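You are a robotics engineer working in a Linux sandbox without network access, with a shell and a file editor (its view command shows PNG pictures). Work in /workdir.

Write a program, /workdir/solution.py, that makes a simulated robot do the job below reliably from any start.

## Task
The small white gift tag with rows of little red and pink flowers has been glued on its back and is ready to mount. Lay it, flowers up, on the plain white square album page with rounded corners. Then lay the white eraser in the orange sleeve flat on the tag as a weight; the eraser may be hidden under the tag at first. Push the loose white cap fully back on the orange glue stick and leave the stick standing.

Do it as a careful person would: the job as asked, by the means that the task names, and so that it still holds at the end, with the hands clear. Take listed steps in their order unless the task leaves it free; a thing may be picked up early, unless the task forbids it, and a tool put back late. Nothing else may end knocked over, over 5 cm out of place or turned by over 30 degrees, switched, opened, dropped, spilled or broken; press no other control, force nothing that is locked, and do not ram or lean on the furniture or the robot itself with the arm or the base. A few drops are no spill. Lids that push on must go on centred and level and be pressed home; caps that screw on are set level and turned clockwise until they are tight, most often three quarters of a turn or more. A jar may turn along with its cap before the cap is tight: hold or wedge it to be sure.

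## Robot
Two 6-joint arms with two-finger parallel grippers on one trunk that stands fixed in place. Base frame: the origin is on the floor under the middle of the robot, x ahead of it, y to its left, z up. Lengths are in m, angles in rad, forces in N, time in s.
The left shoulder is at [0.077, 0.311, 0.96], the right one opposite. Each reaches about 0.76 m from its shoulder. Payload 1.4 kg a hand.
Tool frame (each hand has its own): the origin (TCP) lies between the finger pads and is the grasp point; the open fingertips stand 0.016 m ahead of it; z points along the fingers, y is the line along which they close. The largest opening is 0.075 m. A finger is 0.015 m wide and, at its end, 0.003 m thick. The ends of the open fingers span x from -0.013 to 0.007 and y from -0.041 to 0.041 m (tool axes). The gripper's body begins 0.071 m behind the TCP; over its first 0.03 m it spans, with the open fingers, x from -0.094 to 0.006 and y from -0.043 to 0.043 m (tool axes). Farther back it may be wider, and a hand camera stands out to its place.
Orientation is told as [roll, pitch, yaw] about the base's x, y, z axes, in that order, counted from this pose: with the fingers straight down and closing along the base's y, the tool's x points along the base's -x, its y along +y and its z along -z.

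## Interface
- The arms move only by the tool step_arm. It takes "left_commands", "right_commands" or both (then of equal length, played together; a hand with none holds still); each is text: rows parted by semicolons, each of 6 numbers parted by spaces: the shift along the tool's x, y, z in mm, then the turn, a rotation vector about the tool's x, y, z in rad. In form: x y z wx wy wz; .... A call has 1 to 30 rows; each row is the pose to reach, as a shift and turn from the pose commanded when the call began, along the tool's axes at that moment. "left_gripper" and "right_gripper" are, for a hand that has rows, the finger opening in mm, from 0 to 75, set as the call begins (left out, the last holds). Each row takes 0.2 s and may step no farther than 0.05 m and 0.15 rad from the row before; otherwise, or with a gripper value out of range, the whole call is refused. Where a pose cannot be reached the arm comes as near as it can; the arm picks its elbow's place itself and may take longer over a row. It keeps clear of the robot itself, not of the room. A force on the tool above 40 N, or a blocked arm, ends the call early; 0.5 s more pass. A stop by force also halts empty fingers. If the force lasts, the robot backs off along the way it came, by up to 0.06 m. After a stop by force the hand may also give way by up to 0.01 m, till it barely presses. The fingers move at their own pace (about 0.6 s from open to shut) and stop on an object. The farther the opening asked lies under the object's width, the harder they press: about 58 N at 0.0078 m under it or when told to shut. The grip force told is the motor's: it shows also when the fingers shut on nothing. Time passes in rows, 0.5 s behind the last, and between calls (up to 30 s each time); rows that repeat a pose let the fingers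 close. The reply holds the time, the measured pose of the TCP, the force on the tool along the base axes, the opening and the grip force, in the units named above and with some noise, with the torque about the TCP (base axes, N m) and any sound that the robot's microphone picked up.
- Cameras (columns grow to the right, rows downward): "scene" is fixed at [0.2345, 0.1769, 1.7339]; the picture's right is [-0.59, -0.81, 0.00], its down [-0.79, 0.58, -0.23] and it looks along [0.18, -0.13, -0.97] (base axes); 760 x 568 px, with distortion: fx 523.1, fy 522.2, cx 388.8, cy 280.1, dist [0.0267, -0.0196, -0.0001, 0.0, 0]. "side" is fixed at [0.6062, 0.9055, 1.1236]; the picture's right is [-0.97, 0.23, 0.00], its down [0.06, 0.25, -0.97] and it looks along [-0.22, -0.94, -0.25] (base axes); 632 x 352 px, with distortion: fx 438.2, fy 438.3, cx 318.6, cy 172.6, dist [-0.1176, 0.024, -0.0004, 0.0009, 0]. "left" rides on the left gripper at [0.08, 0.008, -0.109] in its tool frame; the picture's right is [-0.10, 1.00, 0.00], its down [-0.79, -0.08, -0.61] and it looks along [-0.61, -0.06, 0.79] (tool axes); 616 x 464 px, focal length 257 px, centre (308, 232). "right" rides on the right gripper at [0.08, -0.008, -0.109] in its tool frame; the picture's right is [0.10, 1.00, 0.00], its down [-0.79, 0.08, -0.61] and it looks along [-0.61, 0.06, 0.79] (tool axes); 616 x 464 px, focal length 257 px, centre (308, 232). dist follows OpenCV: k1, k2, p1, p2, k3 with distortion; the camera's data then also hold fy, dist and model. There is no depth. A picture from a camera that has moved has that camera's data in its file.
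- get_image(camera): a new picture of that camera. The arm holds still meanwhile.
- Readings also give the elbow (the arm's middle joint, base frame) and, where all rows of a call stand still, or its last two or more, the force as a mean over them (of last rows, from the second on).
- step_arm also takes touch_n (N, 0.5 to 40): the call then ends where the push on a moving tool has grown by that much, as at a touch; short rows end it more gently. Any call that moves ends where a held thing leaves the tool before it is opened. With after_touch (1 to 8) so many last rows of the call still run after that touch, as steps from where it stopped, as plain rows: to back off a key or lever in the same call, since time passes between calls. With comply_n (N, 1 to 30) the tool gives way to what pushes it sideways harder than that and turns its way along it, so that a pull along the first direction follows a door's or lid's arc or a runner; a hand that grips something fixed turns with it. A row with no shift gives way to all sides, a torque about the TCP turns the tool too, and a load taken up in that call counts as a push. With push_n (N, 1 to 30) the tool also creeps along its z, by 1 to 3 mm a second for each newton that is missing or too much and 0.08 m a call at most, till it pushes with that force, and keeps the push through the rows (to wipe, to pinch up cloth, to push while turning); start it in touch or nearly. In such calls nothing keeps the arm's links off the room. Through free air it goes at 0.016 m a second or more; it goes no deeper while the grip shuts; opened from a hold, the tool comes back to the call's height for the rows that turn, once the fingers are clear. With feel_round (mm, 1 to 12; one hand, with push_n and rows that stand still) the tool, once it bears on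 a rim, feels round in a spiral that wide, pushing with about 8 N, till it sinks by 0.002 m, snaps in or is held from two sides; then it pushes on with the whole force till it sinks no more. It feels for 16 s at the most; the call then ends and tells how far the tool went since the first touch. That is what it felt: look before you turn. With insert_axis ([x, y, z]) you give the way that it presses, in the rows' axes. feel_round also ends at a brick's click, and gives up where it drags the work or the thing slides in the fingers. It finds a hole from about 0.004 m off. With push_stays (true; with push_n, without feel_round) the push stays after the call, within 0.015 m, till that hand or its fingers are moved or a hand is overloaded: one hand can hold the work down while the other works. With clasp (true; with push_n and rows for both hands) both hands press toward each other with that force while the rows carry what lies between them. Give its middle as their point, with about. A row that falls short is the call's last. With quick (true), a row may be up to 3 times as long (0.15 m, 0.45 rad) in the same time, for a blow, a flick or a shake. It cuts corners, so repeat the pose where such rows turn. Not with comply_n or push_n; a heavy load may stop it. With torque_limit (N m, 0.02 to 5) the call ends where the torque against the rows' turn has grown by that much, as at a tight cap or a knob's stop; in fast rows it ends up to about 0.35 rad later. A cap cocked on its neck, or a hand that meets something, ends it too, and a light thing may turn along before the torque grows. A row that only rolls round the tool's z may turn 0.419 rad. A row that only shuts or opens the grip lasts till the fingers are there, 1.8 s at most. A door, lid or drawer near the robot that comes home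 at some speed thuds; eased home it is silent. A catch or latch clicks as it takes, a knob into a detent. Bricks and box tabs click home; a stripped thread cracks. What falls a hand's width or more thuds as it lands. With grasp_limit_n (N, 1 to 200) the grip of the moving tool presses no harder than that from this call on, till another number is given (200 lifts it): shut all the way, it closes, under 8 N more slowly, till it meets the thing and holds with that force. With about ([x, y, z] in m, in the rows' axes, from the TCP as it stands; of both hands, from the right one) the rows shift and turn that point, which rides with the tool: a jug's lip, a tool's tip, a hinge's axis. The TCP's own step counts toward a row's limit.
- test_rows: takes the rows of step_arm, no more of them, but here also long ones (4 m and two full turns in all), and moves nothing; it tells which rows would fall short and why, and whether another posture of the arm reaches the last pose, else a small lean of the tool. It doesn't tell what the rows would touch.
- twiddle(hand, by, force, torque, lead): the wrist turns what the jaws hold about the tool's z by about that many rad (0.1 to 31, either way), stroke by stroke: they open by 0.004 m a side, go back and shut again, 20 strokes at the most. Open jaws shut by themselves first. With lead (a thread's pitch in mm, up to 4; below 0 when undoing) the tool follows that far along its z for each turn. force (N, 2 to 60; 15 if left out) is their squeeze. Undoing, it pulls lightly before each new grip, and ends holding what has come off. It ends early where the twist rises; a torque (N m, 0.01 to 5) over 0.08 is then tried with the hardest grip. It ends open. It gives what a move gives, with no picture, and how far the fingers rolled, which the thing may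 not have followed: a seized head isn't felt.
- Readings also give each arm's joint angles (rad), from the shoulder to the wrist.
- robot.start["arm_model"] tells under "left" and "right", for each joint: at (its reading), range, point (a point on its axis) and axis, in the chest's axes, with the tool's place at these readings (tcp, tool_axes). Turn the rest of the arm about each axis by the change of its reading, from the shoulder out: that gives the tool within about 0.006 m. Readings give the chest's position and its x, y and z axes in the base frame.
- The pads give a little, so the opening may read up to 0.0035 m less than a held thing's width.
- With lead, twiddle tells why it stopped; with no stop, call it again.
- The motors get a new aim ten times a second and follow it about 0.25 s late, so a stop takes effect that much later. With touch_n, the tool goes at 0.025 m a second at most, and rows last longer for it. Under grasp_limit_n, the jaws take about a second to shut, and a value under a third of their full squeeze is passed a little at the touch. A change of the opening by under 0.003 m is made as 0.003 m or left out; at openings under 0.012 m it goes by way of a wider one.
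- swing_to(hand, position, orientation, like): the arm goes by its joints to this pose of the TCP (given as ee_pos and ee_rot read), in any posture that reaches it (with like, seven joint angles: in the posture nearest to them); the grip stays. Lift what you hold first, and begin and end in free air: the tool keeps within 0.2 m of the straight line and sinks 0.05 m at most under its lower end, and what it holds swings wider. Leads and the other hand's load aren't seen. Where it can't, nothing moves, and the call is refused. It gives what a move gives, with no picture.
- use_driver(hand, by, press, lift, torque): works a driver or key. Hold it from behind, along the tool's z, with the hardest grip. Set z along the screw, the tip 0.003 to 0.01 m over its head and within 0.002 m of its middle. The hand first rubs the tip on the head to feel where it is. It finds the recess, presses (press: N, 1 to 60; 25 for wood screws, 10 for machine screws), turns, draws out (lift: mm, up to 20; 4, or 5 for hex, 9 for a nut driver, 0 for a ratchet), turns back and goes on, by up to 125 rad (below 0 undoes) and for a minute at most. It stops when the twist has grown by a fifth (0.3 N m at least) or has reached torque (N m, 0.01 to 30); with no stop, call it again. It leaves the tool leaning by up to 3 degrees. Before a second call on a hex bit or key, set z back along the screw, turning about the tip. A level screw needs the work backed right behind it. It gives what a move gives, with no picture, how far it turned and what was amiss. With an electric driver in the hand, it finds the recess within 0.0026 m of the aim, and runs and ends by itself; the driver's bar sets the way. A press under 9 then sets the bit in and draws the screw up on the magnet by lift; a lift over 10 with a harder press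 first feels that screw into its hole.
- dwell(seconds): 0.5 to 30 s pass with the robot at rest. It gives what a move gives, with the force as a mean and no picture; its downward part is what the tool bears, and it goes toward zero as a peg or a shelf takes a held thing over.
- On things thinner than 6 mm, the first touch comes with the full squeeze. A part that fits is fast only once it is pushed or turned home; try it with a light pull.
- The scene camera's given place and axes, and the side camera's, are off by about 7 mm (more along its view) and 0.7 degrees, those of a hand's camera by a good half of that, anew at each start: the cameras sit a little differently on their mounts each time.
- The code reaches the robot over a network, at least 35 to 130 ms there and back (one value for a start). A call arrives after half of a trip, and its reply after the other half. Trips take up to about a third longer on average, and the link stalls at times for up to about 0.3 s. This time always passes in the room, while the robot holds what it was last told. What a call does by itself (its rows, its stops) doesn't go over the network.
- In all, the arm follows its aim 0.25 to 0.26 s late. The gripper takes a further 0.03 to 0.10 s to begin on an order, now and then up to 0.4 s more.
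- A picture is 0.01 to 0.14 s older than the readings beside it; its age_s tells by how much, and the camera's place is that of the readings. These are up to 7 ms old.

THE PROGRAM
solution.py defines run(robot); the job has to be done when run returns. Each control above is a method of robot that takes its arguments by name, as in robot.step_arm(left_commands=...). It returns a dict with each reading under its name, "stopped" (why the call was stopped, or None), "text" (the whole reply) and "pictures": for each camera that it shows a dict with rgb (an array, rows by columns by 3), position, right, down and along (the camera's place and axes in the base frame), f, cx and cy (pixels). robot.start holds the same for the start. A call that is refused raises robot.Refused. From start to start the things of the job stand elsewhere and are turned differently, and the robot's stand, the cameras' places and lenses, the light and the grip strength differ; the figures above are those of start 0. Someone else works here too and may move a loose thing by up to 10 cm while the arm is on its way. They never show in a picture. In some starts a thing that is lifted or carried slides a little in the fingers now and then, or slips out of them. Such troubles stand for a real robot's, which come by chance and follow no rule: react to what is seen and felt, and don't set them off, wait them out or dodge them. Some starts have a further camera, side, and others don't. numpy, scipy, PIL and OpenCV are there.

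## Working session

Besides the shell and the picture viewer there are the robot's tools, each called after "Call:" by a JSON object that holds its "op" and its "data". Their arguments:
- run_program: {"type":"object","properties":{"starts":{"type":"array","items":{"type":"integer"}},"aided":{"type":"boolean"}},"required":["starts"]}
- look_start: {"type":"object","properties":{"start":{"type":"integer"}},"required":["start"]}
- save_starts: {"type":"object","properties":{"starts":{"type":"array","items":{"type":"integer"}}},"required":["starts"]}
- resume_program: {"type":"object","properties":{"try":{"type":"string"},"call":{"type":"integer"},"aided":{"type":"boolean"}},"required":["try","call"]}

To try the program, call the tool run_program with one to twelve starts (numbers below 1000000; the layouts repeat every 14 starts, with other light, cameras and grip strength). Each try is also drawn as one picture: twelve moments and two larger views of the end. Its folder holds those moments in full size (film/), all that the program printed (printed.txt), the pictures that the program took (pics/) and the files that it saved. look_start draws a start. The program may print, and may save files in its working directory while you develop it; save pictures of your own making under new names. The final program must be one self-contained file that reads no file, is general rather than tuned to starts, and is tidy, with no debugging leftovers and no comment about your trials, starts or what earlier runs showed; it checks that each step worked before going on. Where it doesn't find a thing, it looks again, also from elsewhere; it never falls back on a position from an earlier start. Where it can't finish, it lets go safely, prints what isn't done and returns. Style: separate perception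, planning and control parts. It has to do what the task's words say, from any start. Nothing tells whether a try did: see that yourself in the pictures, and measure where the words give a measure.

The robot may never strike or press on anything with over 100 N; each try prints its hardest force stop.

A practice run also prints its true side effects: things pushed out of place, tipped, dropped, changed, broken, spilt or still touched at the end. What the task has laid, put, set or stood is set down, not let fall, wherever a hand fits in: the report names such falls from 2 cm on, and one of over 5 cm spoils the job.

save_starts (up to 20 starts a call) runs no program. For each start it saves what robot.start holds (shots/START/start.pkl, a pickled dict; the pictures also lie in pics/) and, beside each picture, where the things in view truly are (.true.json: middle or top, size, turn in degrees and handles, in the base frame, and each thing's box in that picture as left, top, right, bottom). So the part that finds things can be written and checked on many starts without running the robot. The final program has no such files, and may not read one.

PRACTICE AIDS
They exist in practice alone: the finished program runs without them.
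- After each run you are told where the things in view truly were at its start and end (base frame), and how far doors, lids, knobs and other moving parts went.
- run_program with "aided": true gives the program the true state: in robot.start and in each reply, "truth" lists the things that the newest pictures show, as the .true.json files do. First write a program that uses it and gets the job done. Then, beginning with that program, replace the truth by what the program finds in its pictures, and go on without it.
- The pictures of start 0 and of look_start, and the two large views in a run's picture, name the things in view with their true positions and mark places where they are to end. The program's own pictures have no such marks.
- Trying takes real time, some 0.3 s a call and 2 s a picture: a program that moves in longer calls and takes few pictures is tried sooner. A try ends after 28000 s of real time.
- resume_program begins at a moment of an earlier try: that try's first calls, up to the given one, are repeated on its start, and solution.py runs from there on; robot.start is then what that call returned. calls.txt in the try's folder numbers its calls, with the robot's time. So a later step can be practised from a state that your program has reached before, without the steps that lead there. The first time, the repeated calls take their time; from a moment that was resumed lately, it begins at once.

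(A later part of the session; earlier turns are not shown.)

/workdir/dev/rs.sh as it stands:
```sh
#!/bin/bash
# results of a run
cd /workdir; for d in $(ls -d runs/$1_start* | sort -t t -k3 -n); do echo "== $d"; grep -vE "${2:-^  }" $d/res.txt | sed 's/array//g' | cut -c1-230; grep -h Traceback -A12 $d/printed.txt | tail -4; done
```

Call:
{"op": "run_program", "data": {"starts": [0,1,2,3,5,6,7,8,11], "aided": true}}

```text
start 0: the program ran to its end; ended at 157 s after 126 calls; force stops 0; side effects: none; picture: runs/038_start0/film.png
truly, at the start (base frame, m): floral tag middle [0.549, 0.26, 0.772], turned -90.0 degrees; album page middle [0.501, -0.004, 0.76], turned -84.0 degrees; eraser middle [0.55, 0.26, 0.766], turned -90.0 degrees; glue stick middle [0.564, -0.086, 0.803], turned 30.0 degrees; glue stick cap middle [0.49, -0.15, 0.777], turned -90.0 degrees; glue core middle [0.564, -0.086, 0.823], slid to -0.0 (shut 0.0, open 0.012); glue stick knob middle [0.564, -0.086, 0.764], turned to -0.0 degrees (shut 0.0, open 720.0)
truly, at the end (base frame, m): floral tag middle [0.503, -0.003, 0.761], turned -87.0 degrees; album page middle [0.502, -0.004, 0.76], turned -84.0 degrees; eraser middle [0.5, -0.009, 0.767], turned -87.0 degrees; glue stick middle [0.564, -0.086, 0.803], turned 30.0 degrees
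truly, parts that move: glue core slides from 0 (shut) to 12 (open) mm: -0 at the start, -0 to -0 on the way, 0 at the end; glue stick knob turns from 0 (shut) to 720 (open) degrees: -0 at the start, -0 to -0 on the way, 0 at the end; clip jaw turns from 0 (shut) to 32 (open) degrees: 2 at the start, 2 to 2 on the way, 2 at the end; tag end turns from 0 (shut) to 80 (open) degrees: 0 at the start, 0 to 0 on the way, 0 at the end; tin lid turns from 0 (shut) to 115 (open) degrees: -0 at the start, -0 to -0 on the way, -0 at the end; booklet cover turns from 0 (shut) to 178 (open) degrees: -0 at the start, -0 to -0 on the way, -0 at the end; tag end turns from 0 (shut) to 80 (open) degrees: -0 at the start, -0 to -0 on the way, -0 at the end; tag end turns from 0 (shut) to 80 (open) degrees: -0 at the start, -0 to -0 on the way, -0 at the end

start 1: the program ran to its end; ended at 264 s after 228 calls; force stops 0; side effects: none; picture: runs/038_start1/film.png
truly, at the start (base frame, m): floral tag middle [0.499, 0.26, 0.772], turned -90.0 degrees; album page middle [0.464, -0.014, 0.76], turned -2.0 degrees; eraser middle [0.5, 0.26, 0.766], turned -90.0 degrees; glue stick middle [0.477, -0.237, 0.803], turned -41.0 degrees; glue stick cap middle [0.44, -0.15, 0.777], turned -90.0 degrees; glue core middle [0.477, -0.237, 0.823], slid to -0.0 (shut 0.0, open 0.012); glue stick knob middle [0.477, -0.237, 0.764], turned to -0.0 degrees (shut 0.0, open 720.0)
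truly, at the end (base frame, m): floral tag middle [0.478, 0.102, 0.76], turned -91.0 degrees; album page middle [0.506, -0.1, 0.76], turned -4.0 degrees; eraser middle [0.5, 0.26, 0.766], turned -90.0 degrees; glue stick middle [0.474, -0.238, 0.803], turned -41.0 degrees; glue stick cap middle [0.474, -0.238, 0.841], turned -106.0 degrees; glue core middle [0.474, -0.238, 0.823], slid to -0.0 (shut 0.0, open 0.012); glue stick knob middle [0.474, -0.238, 0.764], turned to -0.0 degrees (shut 0.0, open 720.0)
truly, parts that move: glue core slides from 0 (shut) to 12 (open) mm: -0 at the start, -0 to -0 on the way, -0 at the end; glue stick knob turns from 0 (shut) to 720 (open) degrees: -0 at the start, -0 to -0 on the way, -0 at the end; tag end turns from 0 (shut) to 80 (open) degrees: 0 at the start, 0 to 0 on the way, 0 at the end; clip jaw turns from 0 (shut) to 32 (open) degrees: 2 at the start, 2 to 2 on the way, 2 at the end; tin lid turns from 0 (shut) to 115 (open) degrees: -0 at the start, -0 to -0 on the way, -0 at the end; booklet cover turns from 0 (shut) to 178 (open) degrees: -0 at the start, -0 to -0 on the way, -0 at the end; tag end turns from 0 (shut) to 80 (open) degrees: 0 at the start, 0 to 0 on the way, 0 at the end; tag end turns from 0 (shut) to 80 (open) degrees: -0 at the start, -0 to -0 on the way, -0 at the end
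Not done: laying the tag on the page, because the left hand does not get to its place.
Not done: laying the eraser on the tag, because the tag is not on the page.

start 2: the program ran to its end; ended at 151 s after 135 calls; force stops 0; side effects: none; picture: runs/038_start2/film.png
truly, at the start (base frame, m): floral tag middle [0.499, 0.26, 0.772], turned -90.0 degrees; album page middle [0.594, 0.105, 0.76], turned 44.0 degrees; eraser middle [0.5, 0.26, 0.766], turned -90.0 degrees; glue stick middle [0.596, -0.162, 0.803], turned -56.0 degrees; glue stick cap middle [0.44, -0.15, 0.777], turned -90.0 degrees; glue core middle [0.596, -0.162, 0.823], slid to -0.0 (shut 0.0, open 0.012); glue stick knob middle [0.596, -0.162, 0.764], turned to -0.0 degrees (shut 0.0, open 720.0)
truly, at the end (base frame, m): floral tag middle [0.595, 0.103, 0.761], turned -135.0 degrees; album page middle [0.596, 0.104, 0.76], turned 44.0 degrees; eraser middle [0.594, 0.101, 0.767], turned -136.0 degrees; glue stick middle [0.595, -0.163, 0.803], turned -55.0 degrees
truly, parts that move: glue core slides from 0 (shut) to 12 (open) mm: -0 at the start, -0 to -0 on the way, -0 at the end; glue stick knob turns from 0 (shut) to 720 (open) degrees: -0 at the start, -0 to -0 on the way, 0 at the end; clip jaw turns from 0 (shut) to 32 (open) degrees: 2 at the start, 2 to 2 on the way, 2 at the end; tag end turns from 0 (shut) to 80 (open) degrees: 0 at the start, 0 to 0 on the way, 0 at the end; tin lid turns from 0 (shut) to 115 (open) degrees: -0 at the start, -0 to -0 on the way, -0 at the end; booklet cover turns from 0 (shut) to 178 (open) degrees: -0 at the start, -0 to -0 on the way, -0 at the end; tag end turns from 0 (shut) to 80 (open) degrees: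 -0 at the start, -0 to -0 on the way, -0 at the end; tag end turns from 0 (shut) to 80 (open) degrees: 0 at the start, 0 to 0 on the way, 0 at the end

start 3: the program ran to its end; ended at 156 s after 140 calls; force stops 0; side effects: none; picture: runs/038_start3/film.png
truly, at the start (base frame, m): floral tag middle [0.499, 0.26, 0.772], turned -90.0 degrees; album page middle [0.531, 0.076, 0.76], turned 136.0 degrees; eraser middle [0.5, 0.26, 0.766], turned -90.0 degrees; glue stick middle [0.544, -0.124, 0.803], turned -104.0 degrees; glue stick cap middle [0.44, -0.15, 0.777], turned -90.0 degrees; glue core middle [0.544, -0.124, 0.823], slid to -0.0 (shut 0.0, open 0.012); glue stick knob middle [0.544, -0.124, 0.764], turned to -0.0 degrees (shut 0.0, open 720.0)
truly, at the end (base frame, m): floral tag middle [0.533, 0.072, 0.761], turned -135.0 degrees; album page middle [0.531, 0.076, 0.76], turned 136.0 degrees; eraser middle [0.531, 0.069, 0.767], turned -135.0 degrees; glue stick middle [0.543, -0.125, 0.803], turned -104.0 degrees
truly, parts that move: glue core slides from 0 (shut) to 12 (open) mm: -0 at the start, -0 to -0 on the way, -0 at the end; glue stick knob turns from 0 (shut) to 720 (open) degrees: -0 at the start, -0 to -0 on the way, -0 at the end; clip jaw turns from 0 (shut) to 32 (open) degrees: 2 at the start, 2 to 2 on the way, 2 at the end; tag end turns from 0 (shut) to 80 (open) degrees: 0 at the start, 0 to 0 on the way, -0 at the end; tin lid turns from 0 (shut) to 115 (open) degrees: -0 at the start, -0 to -0 on the way, -0 at the end; booklet cover turns from 0 (shut) to 178 (open) degrees: -0 at the start, -0 to -0 on the way, -0 at the end; tag end turns from 0 (shut) to 80 (open) degrees: 0 at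 the start, 0 to 0 on the way, 0 at the end; tag end turns from 0 (shut) to 80 (open) degrees: -0 at the start, -0 to -0 on the way, -0 at the end

start 5: the program ran to its end; ended at 146 s after 124 calls; force stops 0; side effects: none; picture: runs/038_start5/film.png
truly, at the start (base frame, m): floral tag middle [0.499, 0.21, 0.772], turned -90.0 degrees; album page middle [0.452, 0.008, 0.76], turned 45.0 degrees; eraser middle [0.5, 0.21, 0.766], turned -90.0 degrees; glue stick middle [0.591, -0.196, 0.803], turned 0.0 degrees; glue stick cap middle [0.44, -0.2, 0.777], turned -90.0 degrees; glue core middle [0.591, -0.196, 0.823], slid to -0.0 (shut 0.0, open 0.012); glue stick knob middle [0.591, -0.196, 0.764], turned to -0.0 degrees (shut 0.0, open 720.0)
truly, at the end (base frame, m): floral tag middle [0.454, 0.007, 0.761], turned -136.0 degrees; album page middle [0.452, 0.007, 0.76], turned 45.0 degrees; eraser middle [0.451, 0.006, 0.767], turned -135.0 degrees; glue stick middle [0.591, -0.196, 0.803], turned 0.0 degrees; glue stick cap middle [0.591, -0.196, 0.841], turned -96.0 degrees
truly, parts that move: glue core slides from 0 (shut) to 12 (open) mm: -0 at the start, -0 to -0 on the way, -0 at the end; glue stick knob turns from 0 (shut) to 720 (open) degrees: -0 at the start, -0 to -0 on the way, 0 at the end; clip jaw turns from 0 (shut) to 32 (open) degrees: 2 at the start, 2 to 2 on the way, 2 at the end; tag end turns from 0 (shut) to 80 (open) degrees: 0 at the start, 0 to 0 on the way, 0 at the end; tin lid turns from 0 (shut) to 115 (open) degrees: -0 at the start, -0 to -0 on the way, -0 at the end; booklet cover turns from 0 (shut) to 178 (open) degrees: -0 at the start, -0 to -0 on the way, -0 at the end; tag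 end turns from 0 (shut) to 80 (open) degrees: -0 at the start, -0 to -0 on the way, -0 at the end; tag end turns from 0 (shut) to 80 (open) degrees: 0 at the start, 0 to 0 on the way, 0 at the end

start 6: the program ran to its end; ended at 148 s after 130 calls; force stops 0; side effects: none; picture: runs/038_start6/film.png
truly, at the start (base frame, m): floral tag middle [0.499, 0.26, 0.772], turned -90.0 degrees; album page middle [0.531, -0.038, 0.76], turned 34.0 degrees; eraser middle [0.5, 0.26, 0.766], turned -90.0 degrees; glue stick middle [0.603, -0.134, 0.803], turned 88.0 degrees; glue stick cap middle [0.44, -0.15, 0.777], turned -90.0 degrees; glue core middle [0.603, -0.134, 0.823], slid to -0.0 (shut 0.0, open 0.012); glue stick knob middle [0.603, -0.134, 0.764], turned to -0.0 degrees (shut 0.0, open 720.0)
truly, at the end (base frame, m): floral tag middle [0.533, -0.041, 0.761], turned -146.0 degrees; album page middle [0.532, -0.04, 0.76], turned 34.0 degrees; eraser middle [0.53, -0.043, 0.767], turned -147.0 degrees; glue stick middle [0.602, -0.135, 0.803], turned 88.0 degrees
truly, parts that move: glue core slides from 0 (shut) to 12 (open) mm: -0 at the start, -0 to -0 on the way, -0 at the end; glue stick knob turns from 0 (shut) to 720 (open) degrees: -0 at the start, -0 to -0 on the way, -0 at the end; clip jaw turns from 0 (shut) to 32 (open) degrees: 2 at the start, 2 to 2 on the way, 2 at the end; tag end turns from 0 (shut) to 80 (open) degrees: 0 at the start, 0 to 0 on the way, 0 at the end; tin lid turns from 0 (shut) to 115 (open) degrees: -0 at the start, -0 to -0 on the way, -0 at the end; booklet cover turns from 0 (shut) to 178 (open) degrees: -0 at the start, -0 to -0 on the way, -0 at the end; tag end turns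 from 0 (shut) to 80 (open) degrees: -0 at the start, -0 to -0 on the way, -0 at the end; tag end turns from 0 (shut) to 80 (open) degrees: 0 at the start, 0 to 0 on the way, 0 at the end

start 7: the program ran to its end; ended at 273 s after 263 calls; force stops 0; side effects: none; picture: runs/038_start7/film.png
truly, at the start (base frame, m): floral tag middle [0.499, 0.21, 0.772], turned -90.0 degrees; album page middle [0.446, 0.028, 0.76], turned 34.0 degrees; eraser middle [0.5, 0.21, 0.766], turned -90.0 degrees; glue stick middle [0.515, -0.344, 0.803], turned -141.0 degrees; glue stick cap middle [0.44, -0.2, 0.777], turned -90.0 degrees; glue core middle [0.515, -0.344, 0.823], slid to -0.0 (shut 0.0, open 0.012); glue stick knob middle [0.515, -0.344, 0.764], turned to -0.0 degrees (shut 0.0, open 720.0)
truly, at the end (base frame, m): floral tag middle [0.447, 0.027, 0.761], turned -146.0 degrees; album page middle [0.447, 0.027, 0.76], turned 34.0 degrees; eraser middle [0.493, 0.213, 0.771], turned -91.0 degrees; glue stick middle [0.503, -0.343, 0.803], turned -140.0 degrees; glue stick cap middle [0.503, -0.343, 0.841], turned -110.0 degrees; glue stick knob middle [0.503, -0.343, 0.764], turned to 0.0 degrees (shut 0.0, open 720.0)
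truly, parts that move: glue core slides from 0 (shut) to 12 (open) mm: -0 at the start, -0 to -0 on the way, 0 at the end; glue stick knob turns from 0 (shut) to 720 (open) degrees: -0 at the start, -0 to -0 on the way, 0 at the end; tag end turns from 0 (shut) to 80 (open) degrees: 0 at the start, 0 to 0 on the way, 0 at the end; clip jaw turns from 0 (shut) to 32 (open) degrees: 2 at the start, 2 to 2 on the way, 2 at the end; tin lid turns from 0 (shut) to 115 (open) degrees: -0 at the start, -0 to -0 on the way, -0 at the end; tag end turns from 0 (shut) to 80 (open) degrees: 0 at the start, 0 to 0 on the way, 0 at the end; tag end turns from 0 (shut) to 80 (open) degrees: 0 at the start, 0 to 0 on the way, 0 at the end; booklet cover turns from 0 (shut) to 178 (open) degrees: -0 at the start, -0 to -0 on the way, -0 at the end
Not done: laying the eraser on the tag, because the eraser is no longer in its place.

start 8: the program ran to its end; ended at 260 s after 280 calls; force stops 0; side effects: none; picture: runs/038_start8/film.png
truly, at the start (base frame, m): floral tag middle [0.549, 0.21, 0.772], turned -90.0 degrees; album page middle [0.571, 0.095, 0.76], turned 118.0 degrees; eraser middle [0.55, 0.21, 0.766], turned -90.0 degrees; glue stick middle [0.464, -0.254, 0.803], turned 128.0 degrees; glue core middle [0.464, -0.254, 0.823], slid to -0.0 (shut 0.0, open 0.012); glue stick knob middle [0.464, -0.254, 0.764], turned to -0.0 degrees (shut 0.0, open 720.0); glue stick cap middle [0.49, -0.2, 0.777], turned -90.0 degrees
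truly, at the end (base frame, m): floral tag middle [0.564, 0.168, 0.769], turned -95.0 degrees; album page middle [0.571, 0.095, 0.76], turned 118.0 degrees; eraser middle [0.55, 0.21, 0.766], turned -90.0 degrees; glue stick middle [0.464, -0.254, 0.803], turned 128.0 degrees; glue stick cap middle [0.464, -0.254, 0.841], turned -121.0 degrees; glue stick knob middle [0.464, -0.254, 0.764], turned to -0.0 degrees (shut 0.0, open 720.0)
truly, parts that move: glue core slides from 0 (shut) to 12 (open) mm: -0 at the start, -0 to -0 on the way, -0 at the end; glue stick knob turns from 0 (shut) to 720 (open) degrees: -0 at the start, -0 to -0 on the way, -0 at the end; clip jaw turns from 0 (shut) to 32 (open) degrees: 2 at the start, 2 to 2 on the way, 2 at the end; tag end turns from 0 (shut) to 80 (open) degrees: 0 at the start, 0 to 0 on the way, 0 at the end; tin lid turns from 0 (shut) to 115 (open) degrees: -0 at the start, -0 to -0 on the way, -0 at the end; booklet cover turns from 0 (shut) to 178 (open) degrees: -0 at the start, -0 to -0 on the way, -0 at the end; tag end turns from 0 (shut) to 80 (open) degrees: -0 at the start, -0 to -0 on the way, -0 at the end; tag end turns from 0 (shut) to 80 (open) degrees: -0 at the start, -0 to -0 on the way, -0 at the end
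Not done: laying the tag on the page, because the floral tag is not to be seen.
Not done: laying the eraser on the tag, because the tag is not on the page.

start 11: the program ran to its end; ended at 157 s after 147 calls; force stops 0; side effects: none; picture: runs/038_start11/film.png
truly, at the start (base frame, m): floral tag middle [0.499, 0.21, 0.772], turned -90.0 degrees; album page middle [0.523, 0.034, 0.76], turned -85.0 degrees; eraser middle [0.5, 0.21, 0.766], turned -90.0 degrees; glue stick middle [0.622, -0.227, 0.803], turned 18.0 degrees; glue stick cap middle [0.44, -0.2, 0.777], turned -90.0 degrees; glue core middle [0.622, -0.227, 0.823], slid to -0.0 (shut 0.0, open 0.012); glue stick knob middle [0.622, -0.227, 0.764], turned to -0.0 degrees (shut 0.0, open 720.0)
truly, at the end (base frame, m): floral tag middle [0.53, 0.033, 0.761], turned -86.0 degrees; album page middle [0.527, 0.033, 0.76], turned -85.0 degrees; eraser middle [0.529, 0.029, 0.767], turned -85.0 degrees; glue stick middle [0.621, -0.228, 0.803], turned 18.0 degrees
truly, parts that move: glue core slides from 0 (shut) to 12 (open) mm: -0 at the start, -0 to -0 on the way, 0 at the end; glue stick knob turns from 0 (shut) to 720 (open) degrees: -0 at the start, -0 to 0.1 on the way, 0.1 at the end; clip jaw turns from 0 (shut) to 32 (open) degrees: 2 at the start, 2 to 2 on the way, 2 at the end; tag end turns from 0 (shut) to 80 (open) degrees: 0 at the start, 0 to 0 on the way, 0 at the end; tin lid turns from 0 (shut) to 115 (open) degrees: -0 at the start, -0 to -0 on the way, -0 at the end; booklet cover turns from 0 (shut) to 178 (open) degrees: -0 at the start, -0 to -0 on the way, -0 at the end; tag end turns from 0 (shut) to 80 (open) degrees: -0 at the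 start, -0 to -0 on the way, -0 at the end; tag end turns from 0 (shut) to 80 (open) degrees: 0 at the start, 0 to 0 on the way, 0 at the end
```

```bash
cd /workdir; dev/rs.sh 038 '^  [^ ]' | cut -c1-200; head runs/038_start*/printed.txt | grep -v '^$' | cut -c1-200
```

```text
== runs/038_start0
tag on page [ 1.18 -0.97] -3 ('true', ([1., 1., 1.]), -87.0, -84.0)
INJECT drop at [517. 132. 797.]
   now tag[503,-3,761]-87/0 page[502,-4,760]-84/0 eraser[523,130,766]-89/0 stick[564,-86,803]30/0 cap[490,-150,777]-90/0
TROUBLE the load has slipped out of the fingers tag[503,-3,761]-87/0 page[502,-4,760]-84/0 eraser[523,130,766]-89/0 stick[564,-86,803]30/0 cap[490,-150,777]-90/0
SLID [ 2.54  0.54  1.02 -0.41 -0.68  0.2 ]
eraser [-1.44 -2.24 -0.67] ('true', ([-3., -6.,  6.]), -87.0, -87.0)
END tag[503,-3,761]-87/0 page[502,-4,760]-84/0 eraser[500,-9,767]-87/0 stick[564,-86,803]30/0 cap[564,-86,841]-87/0
== runs/038_start1
TROUBLE the tag does not lie on the page tag[478,102,760]-91/0 page[506,-100,760]-4/0 eraser[500,260,766]-90/0 stick[477,-237,803]-41/0 cap[440,-150,777]-90/0
TROUBLE the left hand does not get to its place tag[478,102,760]-91/0 page[506,-100,760]-4/0 eraser[500,260,766]-90/0 stick[477,-237,803]-41/0 cap[440,-150,777]-90/0
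TROUBLE the left hand does not get to its place tag[478,102,760]-91/0 page[506,-100,760]-4/0 eraser[500,260,766]-90/0 stick[477,-237,803]-41/0 cap[440,-150,777]-90/0
TROUBLE the left hand does not get to its place tag[478,102,760]-91/0 page[506,-100,760]-4/0 eraser[500,260,766]-90/0 stick[477,-237,803]-41/0 cap[440,-150,777]-90/0
TROUBLE the left hand does not get to its place tag[478,102,760]-91/0 page[506,-100,760]-4/0 eraser[500,260,766]-90/0 stick[477,-237,803]-41/0 cap[440,-150,777]-90/0
TROUBLE the left hand does not get to its place tag[478,102,760]-91/0 page[506,-100,760]-4/0 eraser[500,260,766]-90/0 stick[477,-237,803]-41/0 cap[440,-150,777]-90/0
END tag[478,102,760]-91/0 page[506,-100,760]-4/0 eraser[500,260,766]-90/0 stick[474,-238,803]-41/0 cap[474,-238,841]-106/0
== runs/038_start2
tag on page [-2.53 -1.87] 2 ('true', ([-1., -1.,  1.]), -136.0, 44.0)
INJECT drop at [592. 105. 800.]
   now tag[595,103,761]-136/0 page[596,104,760]44/0 eraser[597,108,767]-134/0 stick[596,-162,803]-56/0 cap[440,-150,777]-90/0
TROUBLE the load has slipped out of the fingers tag[595,103,761]-136/0 page[596,104,760]44/0 eraser[597,108,767]-134/0 stick[596,-162,803]-56/0 cap[440,-150,777]-90/0
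eraser [ 0.88 -0.2   1.36] ('true', ([-1., -2.,  6.]), -136.0, -135.0)
END tag[595,103,761]-135/0 page[596,104,760]44/0 eraser[594,101,767]-136/0 stick[595,-163,803]-55/0 cap[595,-163,841]-95/0
== runs/038_start3
tag on page [-0.29 -6.12] 0 ('true', ([ 1., -4.,  1.]), -135.0, 136.0)
INJECT drop at [552.  92. 801.]
   now tag[532,72,761]-135/0 page[531,76,760]136/0 eraser[552,85,766]-134/0 stick[544,-124,803]-104/0 cap[440,-150,777]-90/0
TROUBLE the load has slipped out of the fingers tag[532,72,761]-135/0 page[531,76,760]136/0 eraser[552,85,766]-134/0 stick[544,-124,803]-104/0 cap[440,-150,777]-90/0
eraser [ 1.24 -1.99  1.35] ('true', ([-2., -3.,  6.]), -135.0, -135.0)
END tag[533,72,761]-135/0 page[531,76,760]136/0 eraser[531,69,767]-135/0 stick[543,-125,803]-104/0 cap[543,-125,841]-92/0
== runs/038_start5
INJECT shift album page
TROUBLE the album page is no longer in its place tag[505,70,798]-136/30 page[452,8,760]45/0 eraser[500,210,766]-90/0 stick[591,-196,803]0/0 cap[440,-200,777]-90/0
tag on page [ 0.1  -2.05] 0 ('true', ([1., 0., 1.]), -136.0, 45.0)
eraser [-0.92  0.56  1.36] ('true', ([-3., -1.,  6.]), -135.0, -136.0)
INJECT shift glue stick
TROUBLE the glue stick is no longer in its place tag[454,7,761]-136/0 page[452,7,760]45/0 eraser[451,6,767]-135/0 stick[591,-196,803]0/0 cap[539,-145,883]-87/1
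END tag[454,7,761]-136/0 page[452,7,760]45/0 eraser[451,6,767]-135/0 stick[591,-196,803]0/0 cap[591,-196,841]-96/0
== runs/038_start6
INJECT shift floral tag
TROUBLE the floral tag is no longer in its place tag[499,260,772]-90/0 page[531,-38,760]34/0 eraser[500,260,766]-90/0 stick[603,-134,803]88/0 cap[440,-150,777]-90/0
tag on page [-1.66 -2.75] 0 ('true', ([ 1., -1.,  1.]), -146.0, 34.0)
INJECT shift album page
TROUBLE the album page has moved tag[533,-41,761]-146/0 page[532,-40,760]34/0 eraser[580,19,789]-135/1 stick[603,-134,803]88/0 cap[440,-150,777]-90/0
eraser [-0.28  1.69  2.22] ('true', ([-3., -2.,  6.]), -147.0, -146.0)
INJECT shift cap
TROUBLE the cap has moved tag[533,-41,761]-146/0 page[532,-40,760]34/0 eraser[530,-43,767]-147/0 stick[603,-134,803]88/0 cap[440,-150,777]-90/0
END tag[533,-41,761]-146/0 page[532,-40,760]34/0 eraser[530,-43,767]-147/0 stick[602,-135,803]88/0 cap[602,-135,841]-95/0
== runs/038_start7
tag on page [-1.86 -1.49] 0 ('true', ([0., 0., 1.]), -146.0, 34.0)
INJECT on side tag[447,27,761]-146/0 page[447,27,760]34/0 eraser[493,213,771]-91/90 stick[515,-344,803]-141/0 cap[440,-200,777]-90/0
TROUBLE the eraser is not to be seen tag[447,27,761]-146/0 page[447,27,760]34/0 eraser[493,213,771]-91/90 stick[515,-344,803]-141/0 cap[440,-200,777]-90/0
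TROUBLE the eraser is no longer in its place tag[447,27,761]-146/0 page[447,27,760]34/0 eraser[493,213,771]-91/90 stick[515,-344,803]-141/0 cap[440,-200,777]-90/0
TROUBLE the eraser is no longer in its place tag[447,27,761]-146/0 page[447,27,760]34/0 eraser[493,213,771]-91/90 stick[515,-344,803]-141/0 cap[440,-200,777]-90/0
TROUBLE the eraser is no longer in its place tag[447,27,761]-146/0 page[447,27,760]34/0 eraser[493,213,771]-91/90 stick[515,-344,803]-141/0 cap[440,-200,777]-90/0
TROUBLE the eraser has moved tag[447,27,761]-146/0 page[447,27,760]34/0 eraser[493,213,771]-91/90 stick[515,-344,803]-141/0 cap[440,-200,777]-90/0
TROUBLE the eraser is no longer in its place tag[447,27,761]-146/0 page[447,27,760]34/0 eraser[493,213,771]-91/90 stick[515,-344,803]-141/0 cap[440,-200,777]-90/0
END tag[447,27,761]-146/0 page[447,27,760]34/0 eraser[493,213,771]-91/90 stick[503,-343,803]-140/0 cap[503,-343,841]-110/0
== runs/038_start8
INJECT drop at [541. 157. 817.]
   now tag[564,168,769]-95/14 page[571,95,760]118/0 eraser[550,210,766]-90/0 stick[464,-254,803]128/0 cap[490,-200,777]-90/0
TROUBLE the tag does not lie on the page tag[564,168,769]-95/14 page[571,95,760]118/0 eraser[550,210,766]-90/0 stick[464,-254,803]128/0 cap[490,-200,777]-90/0
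TROUBLE the floral tag is not to be seen tag[564,168,769]-95/14 page[571,95,760]118/0 eraser[550,210,766]-90/0 stick[464,-254,803]128/0 cap[490,-200,777]-90/0
TROUBLE the floral tag is not to be seen tag[564,168,769]-95/14 page[571,95,760]118/0 eraser[550,210,766]-90/0 stick[464,-254,803]128/0 cap[490,-200,777]-90/0
TROUBLE the floral tag is not to be seen tag[564,168,769]-95/14 page[571,95,760]118/0 eraser[550,210,766]-90/0 stick[464,-254,803]128/0 cap[490,-200,777]-90/0
TROUBLE the floral tag is not to be seen tag[564,168,769]-95/14 page[571,95,760]118/0 eraser[550,210,766]-90/0 stick[464,-254,803]128/0 cap[490,-200,777]-90/0
TROUBLE the floral tag is not to be seen tag[564,168,769]-95/14 page[571,95,760]118/0 eraser[550,210,766]-90/0 stick[464,-254,803]128/0 cap[490,-200,777]-90/0
END tag[564,168,769]-95/14 page[571,95,760]118/0 eraser[550,210,766]-90/0 stick[464,-254,803]128/0 cap[464,-254,841]-121/0
== runs/038_start11
tag on page [ 3.3  -1.84] 0 ('true', ([3., 0., 1.]), -86.0, -85.0)
TROUBLE the eraser is no longer in its place tag[530,33,761]-86/0 page[527,33,760]-85/0 eraser[547,171,766]-88/0 stick[622,-227,803]18/0 cap[440,-200,777]-90/0
eraser [-1.17 -1.51  0.4 ] ('true', ([-1., -4.,  6.]), -85.0, -86.0)
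INJECT drop at [ 510. -208.  865.]
   now tag[530,33,761]-86/0 page[527,33,760]-85/0 eraser[529,29,767]-85/0 stick[622,-227,803]18/0 cap[511,-208,777]-91/0
TROUBLE the load has slipped out of the fingers tag[530,33,761]-86/0 page[527,33,760]-85/0 eraser[529,29,767]-85/0 stick[622,-227,803]18/0 cap[511,-208,777]-91/0
END tag[530,33,761]-86/0 page[527,33,760]-85/0 eraser[529,29,767]-85/0 stick[621,-228,803]18/0 cap[621,-228,841]-96/0
==> runs/038_start0/printed.txt <==
==> runs/038_start1/printed.txt <==
Not done: laying the tag on the page, because the left hand does not get to its place.
Not done: laying the eraser on the tag, because the tag is not on the page.
==> runs/038_start11/printed.txt <==
==> runs/038_start2/printed.txt <==
==> runs/038_start3/printed.txt <==
==> runs/038_start5/printed.txt <==
==> runs/038_start6/printed.txt <==
==> runs/038_start7/printed.txt <==
Not done: laying the eraser on the tag, because the eraser is no longer in its place.
==> runs/038_start8/printed.txt <==
Not done: laying the tag on the page, because the floral tag is not to be seen.
Not done: laying the eraser on the tag, because the tag is not on the page.
```

```bash
cd /workdir && sed -n 1,110p runs/038_start1/dev.txt | cut -c1-200
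```

```text
    r t 1.6 p [ 271.  -473.   998.8] lag [-1.   3.   1.2] lead [  2. -12.   7.   2. -10.  -4.] F [ 3.2 -1.   0.1] w 74.9 g 0.1  
    r t 2.4 p [ 271.  -472.8  998.7] lag [-1.   2.8  1.3] lead [  1. -11.   6.   3. -10.  -5.] F [ 2.1 -0.8  0.3] w 74.9 g 0.1  
    PIC 0 scene
    fits floral tag [(0.95, 1.0, 1), (0.69, 1.0, 1), (0.26, 1.0, 1)]
    fits album page [(0.99, 1.0, 1), (0.9, 1.0, 1)]
    fits glue stick [(0.77, 1.0, 1), (0.77, 1.0, 1), (0.45, 1.0, 0)]
    fits cap [(0.88, 1.0, 1), (0.88, 1.0, 1), (0.51, 1.0, 1)]
    l t 4.4 p [448.5 269.1 905.3] lag [-2.8 -0.4 -5.3] lead [-0.  7.  9. -2. -4.  3.] F [-0.3 -0.8  2.7] w 74.9 g 0.1  
    l t 5.3 p [448.4 268.7 905.2] lag [-2.7 -0.  -5.2] lead [-1.  7.  9. -2. -3.  4.] F [ 0.2 -0.7  1.9] w 74.9 g 0.0  
    PIC 1 left
    fits floral tag [(0.95, 1.0, 1), (0.95, 1.0, 1), (0.68, 1.0, 1)]
    level miss -7.8 [-2.6   3.46] errors [-0.   0.1  0.1  3.1 -2.6  1.1  8.4 13.  -0.4]
    l t 6.7 p [441.9 274.3 900.3] lag [-1.7  0.1 -4.2] lead [-2.  8.  4. -0. -3.  4.] F [ 0.3 -0.2  0.8] w 14.5 g 0.1  
  plan take the tag score 1.00 [(1, 31)]
    l t 8.1 p [442.4 265.2 897.9] lag [-1.  -0.7  2.1] lead [ 4. -9.  5. -3.  3. -4.] F [ 4.6 -2.2 -1.2] w 14.5 g 0.1  
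    l t 8.9 p [442.  264.5 897.1] lag [-0.6 -0.   2.9] lead [  2. -10.   5.  -3.   2.  -6.] F [ 3.2 -1.  -1.6] w 14.5 g 0.1  
    l t 11.3 p [441.  263.3 802.9] lag [1.5 0.6 0.3] lead [ -4.   7.  -3. -11.  -2.  -6.] F [-0.4  1.2  4.5] w 14.5 g 0.0  
    PIC 2 left
    fits floral tag [(0.92, 0.82, 1), (0.92, 0.82, 1), (0.92, 0.82, 1)]
    level miss 1.1 [0.5  0.25] errors [-0.   0.2  0.2  2.9 -3.   0.3  7.6 13.2  1.3]
  track floral tag [-1.11 -2.01 -0.9  -0.01 -0.07 -0.36]
  plan take the tag score 1.00 [(0, 31)]
    l t 13.3 p [445.9 262.2 777.3] lag [ 1.6  0.5 -0.7] lead [-3.  7. -6. -6. -2.  3.] F [-1.5 -0.1  2.9] w 14.5 g 0.1  
    PIC 3 left
    fits floral tag [(0.91, 0.75, 1), (0.91, 0.75, 1), (0.91, 0.75, 1)]
    level miss 0.1 [ 0.  -0.1] errors [-0.   0.2  0.2  2.8 -3.   0.3  7.6 13.2  1.1]
  track floral tag [-0.07  1.87 -0.   -0.01  0.13  0.16]
    l t 14.2 p [450.1 264.6 779.6] lag [ 1.9 -0.9  2.8] lead [-1. -8. -2.  2. -4. -1.] F [-1.4  0.2 -2.3] w 14.5 g 0.1  
    l t 15.1 p [448.4 264.3 777.7] lag [-3.1  0.9 -2. ] lead [2. 1. 7. 4. 3. 2.] F [ 0.3 -1.1  3.4] w 14.5 g 0.1  
    l t 16.7 p [467.8 265.6 779.2] lag [ 2.1 -1.3  1.2] lead [ 1. -2. -7.  6. -1. -8.] F [-3.6  0.3 -2.1] w 14.5 g 0.1  
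    l t 17.7 p [467.  264.6 782.8] lag [-0.8  0.3  3.3] lead [  1. -15.   7.   7.   2.  -6.] F [ 2.4  0.9 -6.6] w 14.5 g 0.0  
    l t 19.3 p [469.  265.4 792.9] lag [-2.8 -0.4 -0.5] lead [  1. -14.   8.  20.  -6.   3.] F [ 1.1 -0.5 -4. ] w 0.0 g 13.3  
    l t 21.1 p [470.1 265.4 817.7] lag [-2.3  0.4  1.7] lead [  2. -12.  10.   2.   1.   1.] F [ 2.1  0.6 -3.5] w 0.0 g 12.7  
    PIC 4 left
    ridge 2.01
    PIC 5 scene
    fits album page [(0.98, 1.0, 1), (0.89, 1.0, 1)]
  plan lay the tag score 0.87 [(358, 31)]
    l t 27.1 p [403.6 -11.1 815.6] lag [-0.7 -0.  -2.7] lead [ 3. 11. -6.  3.  8.  2.] F [-0.9  2.3  1.7] w 0.0 g 2.5  
    PIC 6 left
    fits album page [(0.99, 0.67, 1), (0.6, 0.69, 1), (0.56, 0.71, 1)]
    level miss -5.3 [ 0.42 -0.04] errors [-0.   0.7  0.5  2.2 -3.1  0.1  5.5 12.4  0.7]
  track album page [ 1.67  0.72  0.03 -0.09  0.25 -0.01]
  plan lay the tag score 0.87 [(358, 31)]
    l t 29.0 p [423.6  -9.9 797.9] lag [ 2.7 -0.7 -2.7] lead [ -5.  12.  -5. -17.  -6. -10.] F [-2.3  2.9  2.5] w 0.0 g 2.3  
    PIC 7 left
    fits album page [(0.99, 0.57, 1), (0.99, 0.57, 1), (0.49, 0.46, 1)]
    level miss 0.1 [ 0.08 -0.18] errors [-0.   0.8  0.5  2.2 -3.   0.1  5.5 12.3  0.6]
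  track album page [ 2.19  2.15 -0.02  0.06 -0.18  0.39]
    l t 30.4 p [425.7  -7.7 787.7] lag [ 0.8  2.6 -4.6] lead [-5. 10. -1.  3. -4. -1.] F [-0.1 -0.6  0.7] w 0.0 g 2.0  
    l t 31.2 p [426.1  -8.  788.7] lag [ 4.  -2.3  9.3] lead [ -5. -17.  -7.   0.  -0.  -5.] F [ 0.   0.  -4.4] w 0.0 g 2.3  
    l t 32.0 p [426.9  -9.8 790.1] lag [ 3.2 -1.4  7.4] lead [ -5. -16.   0.  -5.  -5. -10.] F [ 1.6 -2.5 -3. ] w 0.0 g 2.0  
    l t 33.4 p [427.   -9.6 789.9] lag [ 3.1 -1.6  7.6] lead [ -5. -17.   1.  -5.  -6.  -8.] F [-0.7  0.6 -1.4] w 7.9 g 0.1  
    l t 36.0 p [405.2  -8.4 783.7] lag [-2.   0.7  5.8] lead [  4. -19.  11.   6.   6.   3.] F [ 3.2 -2.8 -3.1] w 13.9 g 0.0  
    l t 37.2 p [396.1  -7.5 813.2] lag [-1.1  0.4  5. ] lead [  3. -16.   7.   5.   5.   1.] F [ 2.5 -2.4 -4.2] w 13.9 g 0.1  
    l t 38.4 p [395.2  -5.5 812.4] lag [-0.2 -1.5  5.9] lead [  3. -13.  -2.   7.   6.   3.] F [ 1.3 -2.2 -2.9] w 74.9 g 0.0  
    l t 40.6 p [395.6  -4.2 897.8] lag [ 0.3 -2.7  9.2] lead [  3. -16.  -9.   6.   2.  -1.] F [ 1.8  1.4 -2.4] w 74.9 g 0.2  
    l t 41.8 p [422.1  16.5 903.3] lag [-1.6 -1.3 -3.5] lead [  2.  13. -10.  11.  -4.   8.] F [-6.1  5.5 -1.6] w 74.9 g 0.1  
    l t 42.5 p [421.5  17.5 902.4] lag [-1.  -2.3 -2.5] lead [ 4.  9. -4.  1. -3.  3.] F [-3.1  3.8 -1.5] w 74.9 g 0.0  
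    PIC 8 left
    fits album page [(0.28, 1.0, 1), (0.26, 1.0, 1), (0.25, 1.0, 1)]
    fits album page [(0.99, 1.0, 1), (0.91, 1.0, 1)]
    level miss 0.9 [-0.04 -0.44] errors [-0.   0.8  0.4  2.  -2.9 -0.1  5.3 12.3  0.4]
    l t 44.1 p [465.6 -69.3 904.2] lag [-1.9 -1.6 -4.4] lead [  3.  21. -25.  18.  -5.   2.] F [-8.5  9.  -1.7] w 74.9 g 0.0  
    l t 44.9 p [465.6 -69.4 904.4] lag [-1.9 -1.5 -4.6] lead [  3.  20. -23.  16.  -5.   2.] F [-6.3  5.5 -2.8] w 74.9 g 0.1  
    PIC 9 left
    fits album page [(0.99, 1.0, 1), (0.99, 1.0, 1), (0.99, 1.0, 1)]
    level miss -0.2 [-0.05  0.08] errors [-0.   0.8  0.4  2.  -3.  -0.1  5.3 12.3  0.4]
    PIC 10 left
RES TROUBLE the tag does not lie on the page tag[478,102,760]-91/0 page[506,-100,760]-4/0 eraser[500,260,766]-90/0 stick[477,-237,803]-41/0 cap[440,-150,777]-90/0
    l t 46.9 p [466.7 -68.7 921.6] lag [-1.7 -0.4 -5.1] lead [  2.  27. -36.  26.  -2.   0.] F [-5.5  4.9 -1.3] w 74.9 g 0.0  
    l t 47.7 p [466.7 -68.8 921.7] lag [-1.7 -0.4 -5.2] lead [  2.  26. -35.  25.  -2.   0.] F [-4.4  4.9 -1.5] w 74.9 g 0.0  
    l t 48.6 p [464.8 -69.9 893.2] lag [-0.2 -3.7  6.9] lead [ 3. -9. -5. -4. -5.  1.] F [ 9.3 -8.5  2.4] w 74.9 g 0.0  
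    l t 49.4 p [465.1 -70.2 891.7] lag [-0.6 -3.4  8.4] lead [  4. -12.  -7.  -0.  -5.   1.] F [ 5.4 -5.1  1.6] w 74.9 g 0.1  
    PIC 11 left
    fits album page [(0.99, 1.0, 1), (0.99, 1.0, 1), (0.99, 1.0, 1)]
    level miss -1.2 [0.09 0.2 ] errors [-0.   0.8  0.4  2.1 -3.  -0.1  5.3 12.3  0. ]
    PIC 12 left
    PIC 13 scene
    fits floral tag [(0.95, 1.0, 1), (0.69, 1.0, 1), (0.3, 1.0, 1)]
    fits album page [(0.93, 1.0, 1), (0.86, 1.0, 1)]
    fits glue stick [(0.34, 1.0, 0), (0.34, 1.0, 0), (0.31, 1.0, 1)]
    fits cap [(0.7, 1.0, 1), (0.4, 1.0, 0), (0.33, 1.0, 1)]
    l t 52.1 p [428.6 126.8 896.6] lag [0.2 1.3 3.5] lead [ -5. -12.   4.  -1.  -4.   4.] F [ 7.8 -4.4  1.7] w 74.9 g 0.0  
    l t 53.0 p [428.5 127.5 896.4] lag [0.3 0.6 3.7] lead [ -4. -12.   5.  -3.  -4.   3.] F [ 3.7 -2.1 -0.2] w 74.9 g 0.1  
    PIC 14 left
    fits floral tag [(0.95, 1.0, 1), (0.95, 1.0, 1), (0.95, 1.0, 1)]
    level miss 13.4 [-0.36 -0.2 ] errors [-0.   2.  -0.6  1.3 -3.1  0.2  1.  10.1 14.4]
    l t 57.8 p [430.7 121.8 909.2] lag [0.4 0.3 3.7] lead [ -2. -11.   4.  -3.  -2.   2.] F [ 1.6 -1.3  0. ] w 15.2 g 0.1  
  plan take the tag score 1.00 [(-1, 31)]
    l t 59.0 p [421.   98.1 895. ] lag [-1.1  0.9  4.9] lead [  1. -19.  13. -12.   2.  -6.] F [ 3.5 -3.5 -1.5] w 15.2 g 0.0  
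    l t 59.8 p [420.1  98.8 893.7] lag [-0.2  0.3  6.2] lead [  1. -18.   7.  -7.   4.  -6.] F [ 2.9 -2.4 -2.3] w 15.2 g 0.0  
    l t 62.2 p [418.7 100.1 803.1] lag [ 1.7 -1.9 -1. ] lead [  1.  14.  -8. -15.   4.  -8.] F [-1.4  1.9  2.7] w 15.2 g 0.1  
    PIC 15 left
    fits floral tag [(0.95, 0.8, 1), (0.95, 0.8, 1), (0.95, 0.8, 1)]
    level miss 0.8 [0.69 0.17] errors [-0.   2.  -0.5  1.3 -3.2 -0.5  0.8 10.2 15.4]
  track floral tag [-7.06  1.96  0.07  0.01  0.29 -0.11]
  plan take the tag score 1.00 [(-1, 31)]
    l t 64.2 p [418.3 100.8 786.9] lag [  2.1  -0.5 -11.5] lead [-11.  28. -18.  13. -31.   7.] F [-1.3  3.2  5.7] w 15.2 g 0.0  
    l t 65.2 p [418.5 100.8 787. ] lag [  1.3   0.2 -12.5] lead [-11.  26. -16.  22. -34.   6.] F [-6.   2.5  8.2] w 15.2 g 0.1  
    l t 66.2 p [418.9 100.5 787.6] lag [ 1.9 -0.7 -6.2] lead [-10.   6. -10.  23. -32.   5.] F [-3.4  1.4  3.1] w 15.2 g 0.0  
RES   rests
    l t 67.2 p [419.1 100.4 787.3] lag [  0.7   0.6 -11.3] lead [-10.  22. -10.  16. -33.   5.] F [-4.7  2.2  5.9] w 15.2 g 0.1  
    l t 68.0 p [420.6 100.2 788.7] lag [ 0.6 -1.1 -1.5] lead [ -2.   0.  -4.   7. -11.   7.] F [ 1.2 -2.9 -5.6] w 15.2 g 0.0  
RES   rests
    l t 69.0 p [420.8  99.6 787.4] lag [-1.1 -0.3 -9. ] lead [ -1.  21.  -8.  10. -15.   6.] F [-3.2  2.2  5.1] w 15.2 g 0.0  
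    l t 70.1 p [420.8  99.6 787.4] lag [-1.3  1.2 -9.9] lead [ -3.  21.  -8.  18. -15.   3.] F [-2.7  2.1  5.6] w 15.2 g 0.1  
    l t 70.9 p [420.5  99.3 788.3] lag [-0.6  1.  -0.6] lead [ -5. -12.   4.  24. -17.   3.] F [ 2.3 -1.8 -3.8] w 15.2 g 0.0  
RES   rests
    l t 71.9 p [420.4  99.9 787.3] lag [-1.8  2.2 -9. ] lead [ -4.  17.  -3.  17. -14.   3.] F [-1.2 -0.3  3.6] w 15.2 g 0.1  
```

View /workdir/runs/038_start1/film.png

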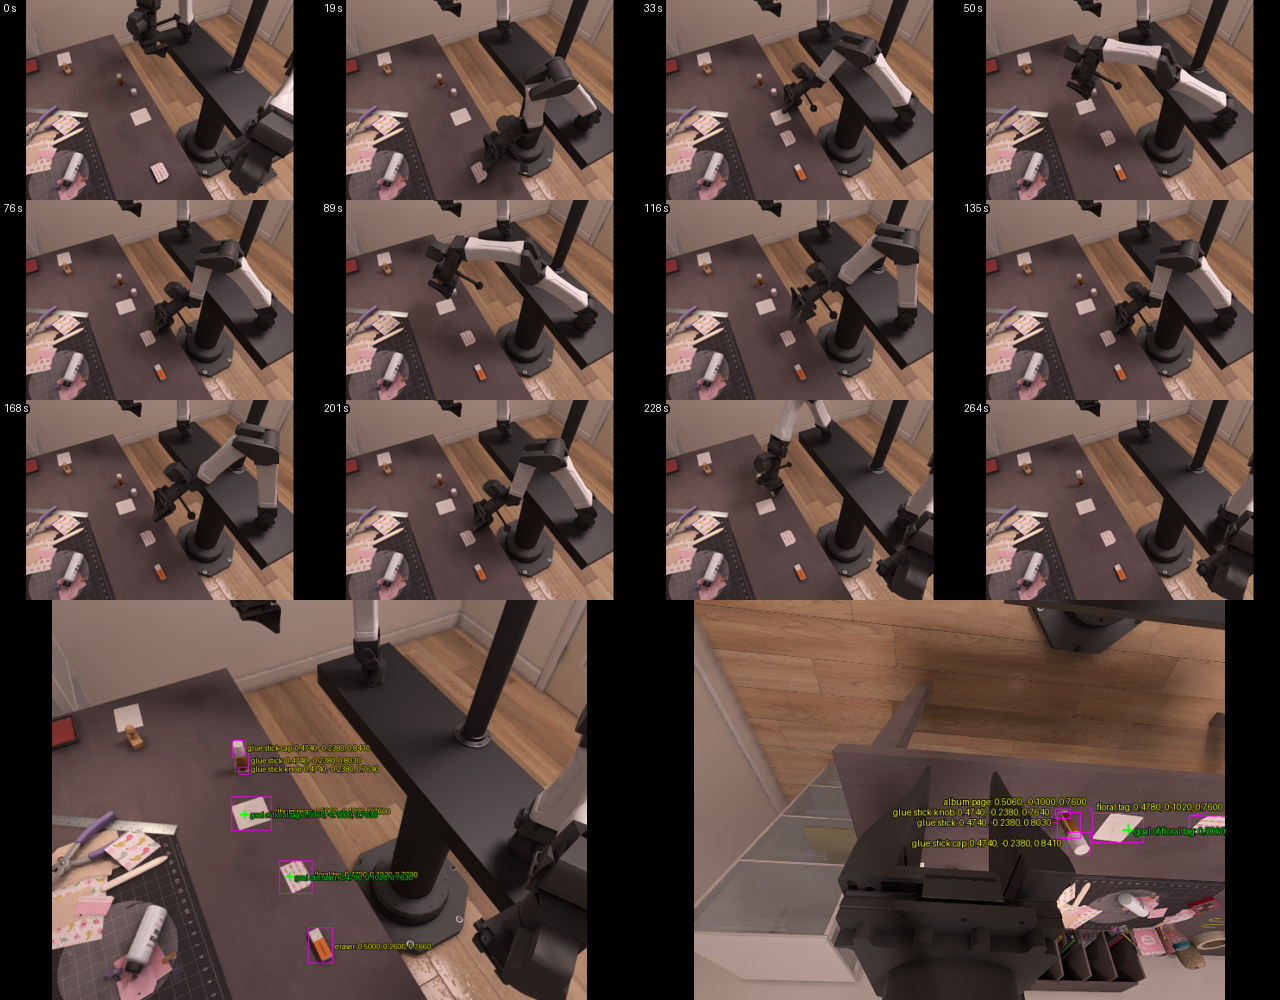

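```bash
cd /workdir && for d in runs/03[5678]_start*; do echo -n "$d: "; awk '/ridge/{f=1} f&&/^    l t/{n++; for(i=1;i<=NF;i++) if($i=="w") printf "w%s g%s | ", $(i+1), $(i+3); if(n>=4) exit}' $d/dev.txt; grep -m1 ridge $d/dev.txt; done; python3 dev/show.py 038_start1 1 4 6 7 && cat dev/show.py
```

```text
runs/035_start12: w0.0 g10.6 | w0.0 g10.6 | w0.0 g10.8 | w0.0 g10.5 |     ridge 2.10
runs/035_start14: w0.0 g16.5 | w0.0 g15.9 | w0.0 g16.4 | w7.9 g0.1 |     ridge 2.16
runs/035_start15: w0.0 g21.7 | w0.0 g21.2 | w0.0 g21.2 | w0.0 g21.2 |     ridge 1.87
runs/035_start16: w0.0 g38.7 | w0.0 g39.4 | w0.0 g40.0 | w8.1 g0.1 |     ridge 2.09
runs/035_start17: w0.0 g30.0 | w0.0 g30.2 | w0.0 g29.8 | w8.0 g0.0 |     ridge 2.06
runs/035_start4: w0.0 g12.1 | w0.0 g11.7 | w0.0 g11.7 | w8.0 g0.0 |     ridge 2.16
runs/035_start7: w0.0 g15.8 | w0.0 g16.3 | w0.0 g16.4 | w7.9 g0.1 |     ridge 2.18
runs/035_start8: w0.0 g21.1 | w0.0 g21.4 | w0.0 g21.1 | w0.0 g21.1 |     ridge 2.28
runs/036_start18: w0.0 g14.4 | w0.0 g14.1 | w0.0 g14.4 | w8.2 g0.1 |     ridge 2.19
runs/036_start19: w0.1 g7.5 | w0.1 g7.9 | w0.1 g7.6 | w8.3 g0.0 |     ridge 2.02
runs/036_start20: w0.0 g17.0 | w0.0 g17.3 | w0.0 g17.9 | w8.1 g0.2 |     ridge 2.14
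runs/036_start21: w0.0 g23.9 | w0.0 g24.1 | w0.0 g23.7 | w8.2 g0.1 |     ridge 1.99
runs/036_start22: w0.0 g48.2 | w0.0 g48.0 | w0.0 g48.0 | w7.9 g0.1 |     ridge 2.06
runs/036_start23: w0.0 g41.3 | w0.0 g41.3 | w0.0 g41.5 | w7.9 g0.0 |     ridge 2.20
runs/036_start24: w0.0 g17.5 | w0.0 g17.9 | w0.0 g16.9 | w8.0 g0.0 |     ridge 2.09
runs/036_start25: w0.0 g46.6 | w0.0 g46.4 | w0.0 g46.4 | w7.9 g0.0 |     ridge 1.90
runs/036_start26: w0.0 g47.2 | w0.0 g46.9 | w0.0 g47.6 | w0.0 g47.1 |     ridge 2.03
runs/036_start27: w0.0 g10.5 | w0.0 g10.6 | w0.0 g10.7 | w0.0 g10.3 |     ridge 2.20
runs/036_start28: w0.0 g28.0 | w0.0 g28.6 | w0.0 g28.9 | w0.0 g28.5 |     ridge 2.05
runs/036_start29: w0.0 g42.6 | w0.0 g42.5 | w0.0 g42.3 | w0.0 g43.0 |     ridge 2.15
runs/037_start0: w0.0 g29.8 | w0.0 g29.8 | w0.0 g30.3 | w0.0 g30.0 |     ridge 2.17
runs/037_start1: w0.0 g13.3 | w0.0 g13.6 | w0.0 g13.2 | w0.0 g12.8 |     ridge 2.09
runs/037_start2: w0.0 g17.5 | w0.0 g17.1 | w0.0 g17.3 | w7.9 g0.1 |     ridge 2.20
runs/037_start3: w0.0 g9.4 | w0.0 g9.3 | w0.0 g9.1 | w8.1 g0.1 |     ridge 2.17
runs/037_start4: w0.0 g11.9 | w0.0 g11.7 | w0.0 g11.6 | w0.0 g11.6 |     ridge 2.11
runs/037_start5: w0.0 g16.0 | w0.0 g16.3 | w0.0 g16.2 | w8.0 g0.1 |     ridge 2.17
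runs/038_start0: w0.0 g53.2 | w0.0 g54.0 | w0.0 g54.1 | w7.9 g0.0 |     ridge 2.18
runs/038_start1: w0.0 g2.5 | w0.0 g2.3 | w0.0 g2.0 | w0.0 g2.3 |     ridge 2.01
runs/038_start11: w0.0 g21.1 | w0.0 g21.4 | w0.0 g20.8 | w8.1 g0.0 |     ridge 2.13
runs/038_start2: w0.0 g17.1 | w0.0 g17.5 | w0.0 g17.3 | w0.0 g16.9 |     ridge 2.26
runs/038_start3: w0.0 g39.4 | w0.0 g39.5 | w0.0 g39.2 | w8.0 g0.0 |     ridge 2.11
runs/038_start5: w0.0 g35.9 | w0.0 g35.8 | w0.0 g35.7 | w0.0 g35.7 |     ridge 2.16
runs/038_start6: w0.0 g28.3 | w0.0 g28.1 | w0.0 g28.7 | w8.0 g0.0 |     ridge 2.30
runs/038_start7: w0.0 g16.1 | w0.0 g16.3 | w0.0 g15.6 | w7.9 g0.1 |     ridge 2.18
runs/038_start8: w0.0 g22.3 | w0.0 g22.0 | w29.9 g0.1 | w0.0 g0.0 |     ridge 2.30
from load import *
run=sys.argv[1]; P=pics(run); ks=[int(a) for a in sys.argv[3:]] or [k for k,p in enumerate(P) if p['side']]
sc=float(sys.argv[2]); ims=[]
for k in ks:
    im=P[k]['picture']['rgb'][...,::-1].copy()
    if P[k]['side']: im=im[70:400,110:510].copy()
    cv2.putText(im,str(k),(5,20),0,.7,(0,255,0),2); ims.append(im)
mont(ims,'v/a.png',max(1,min(len(ims),int(1300/(400*sc)))),sc)
```

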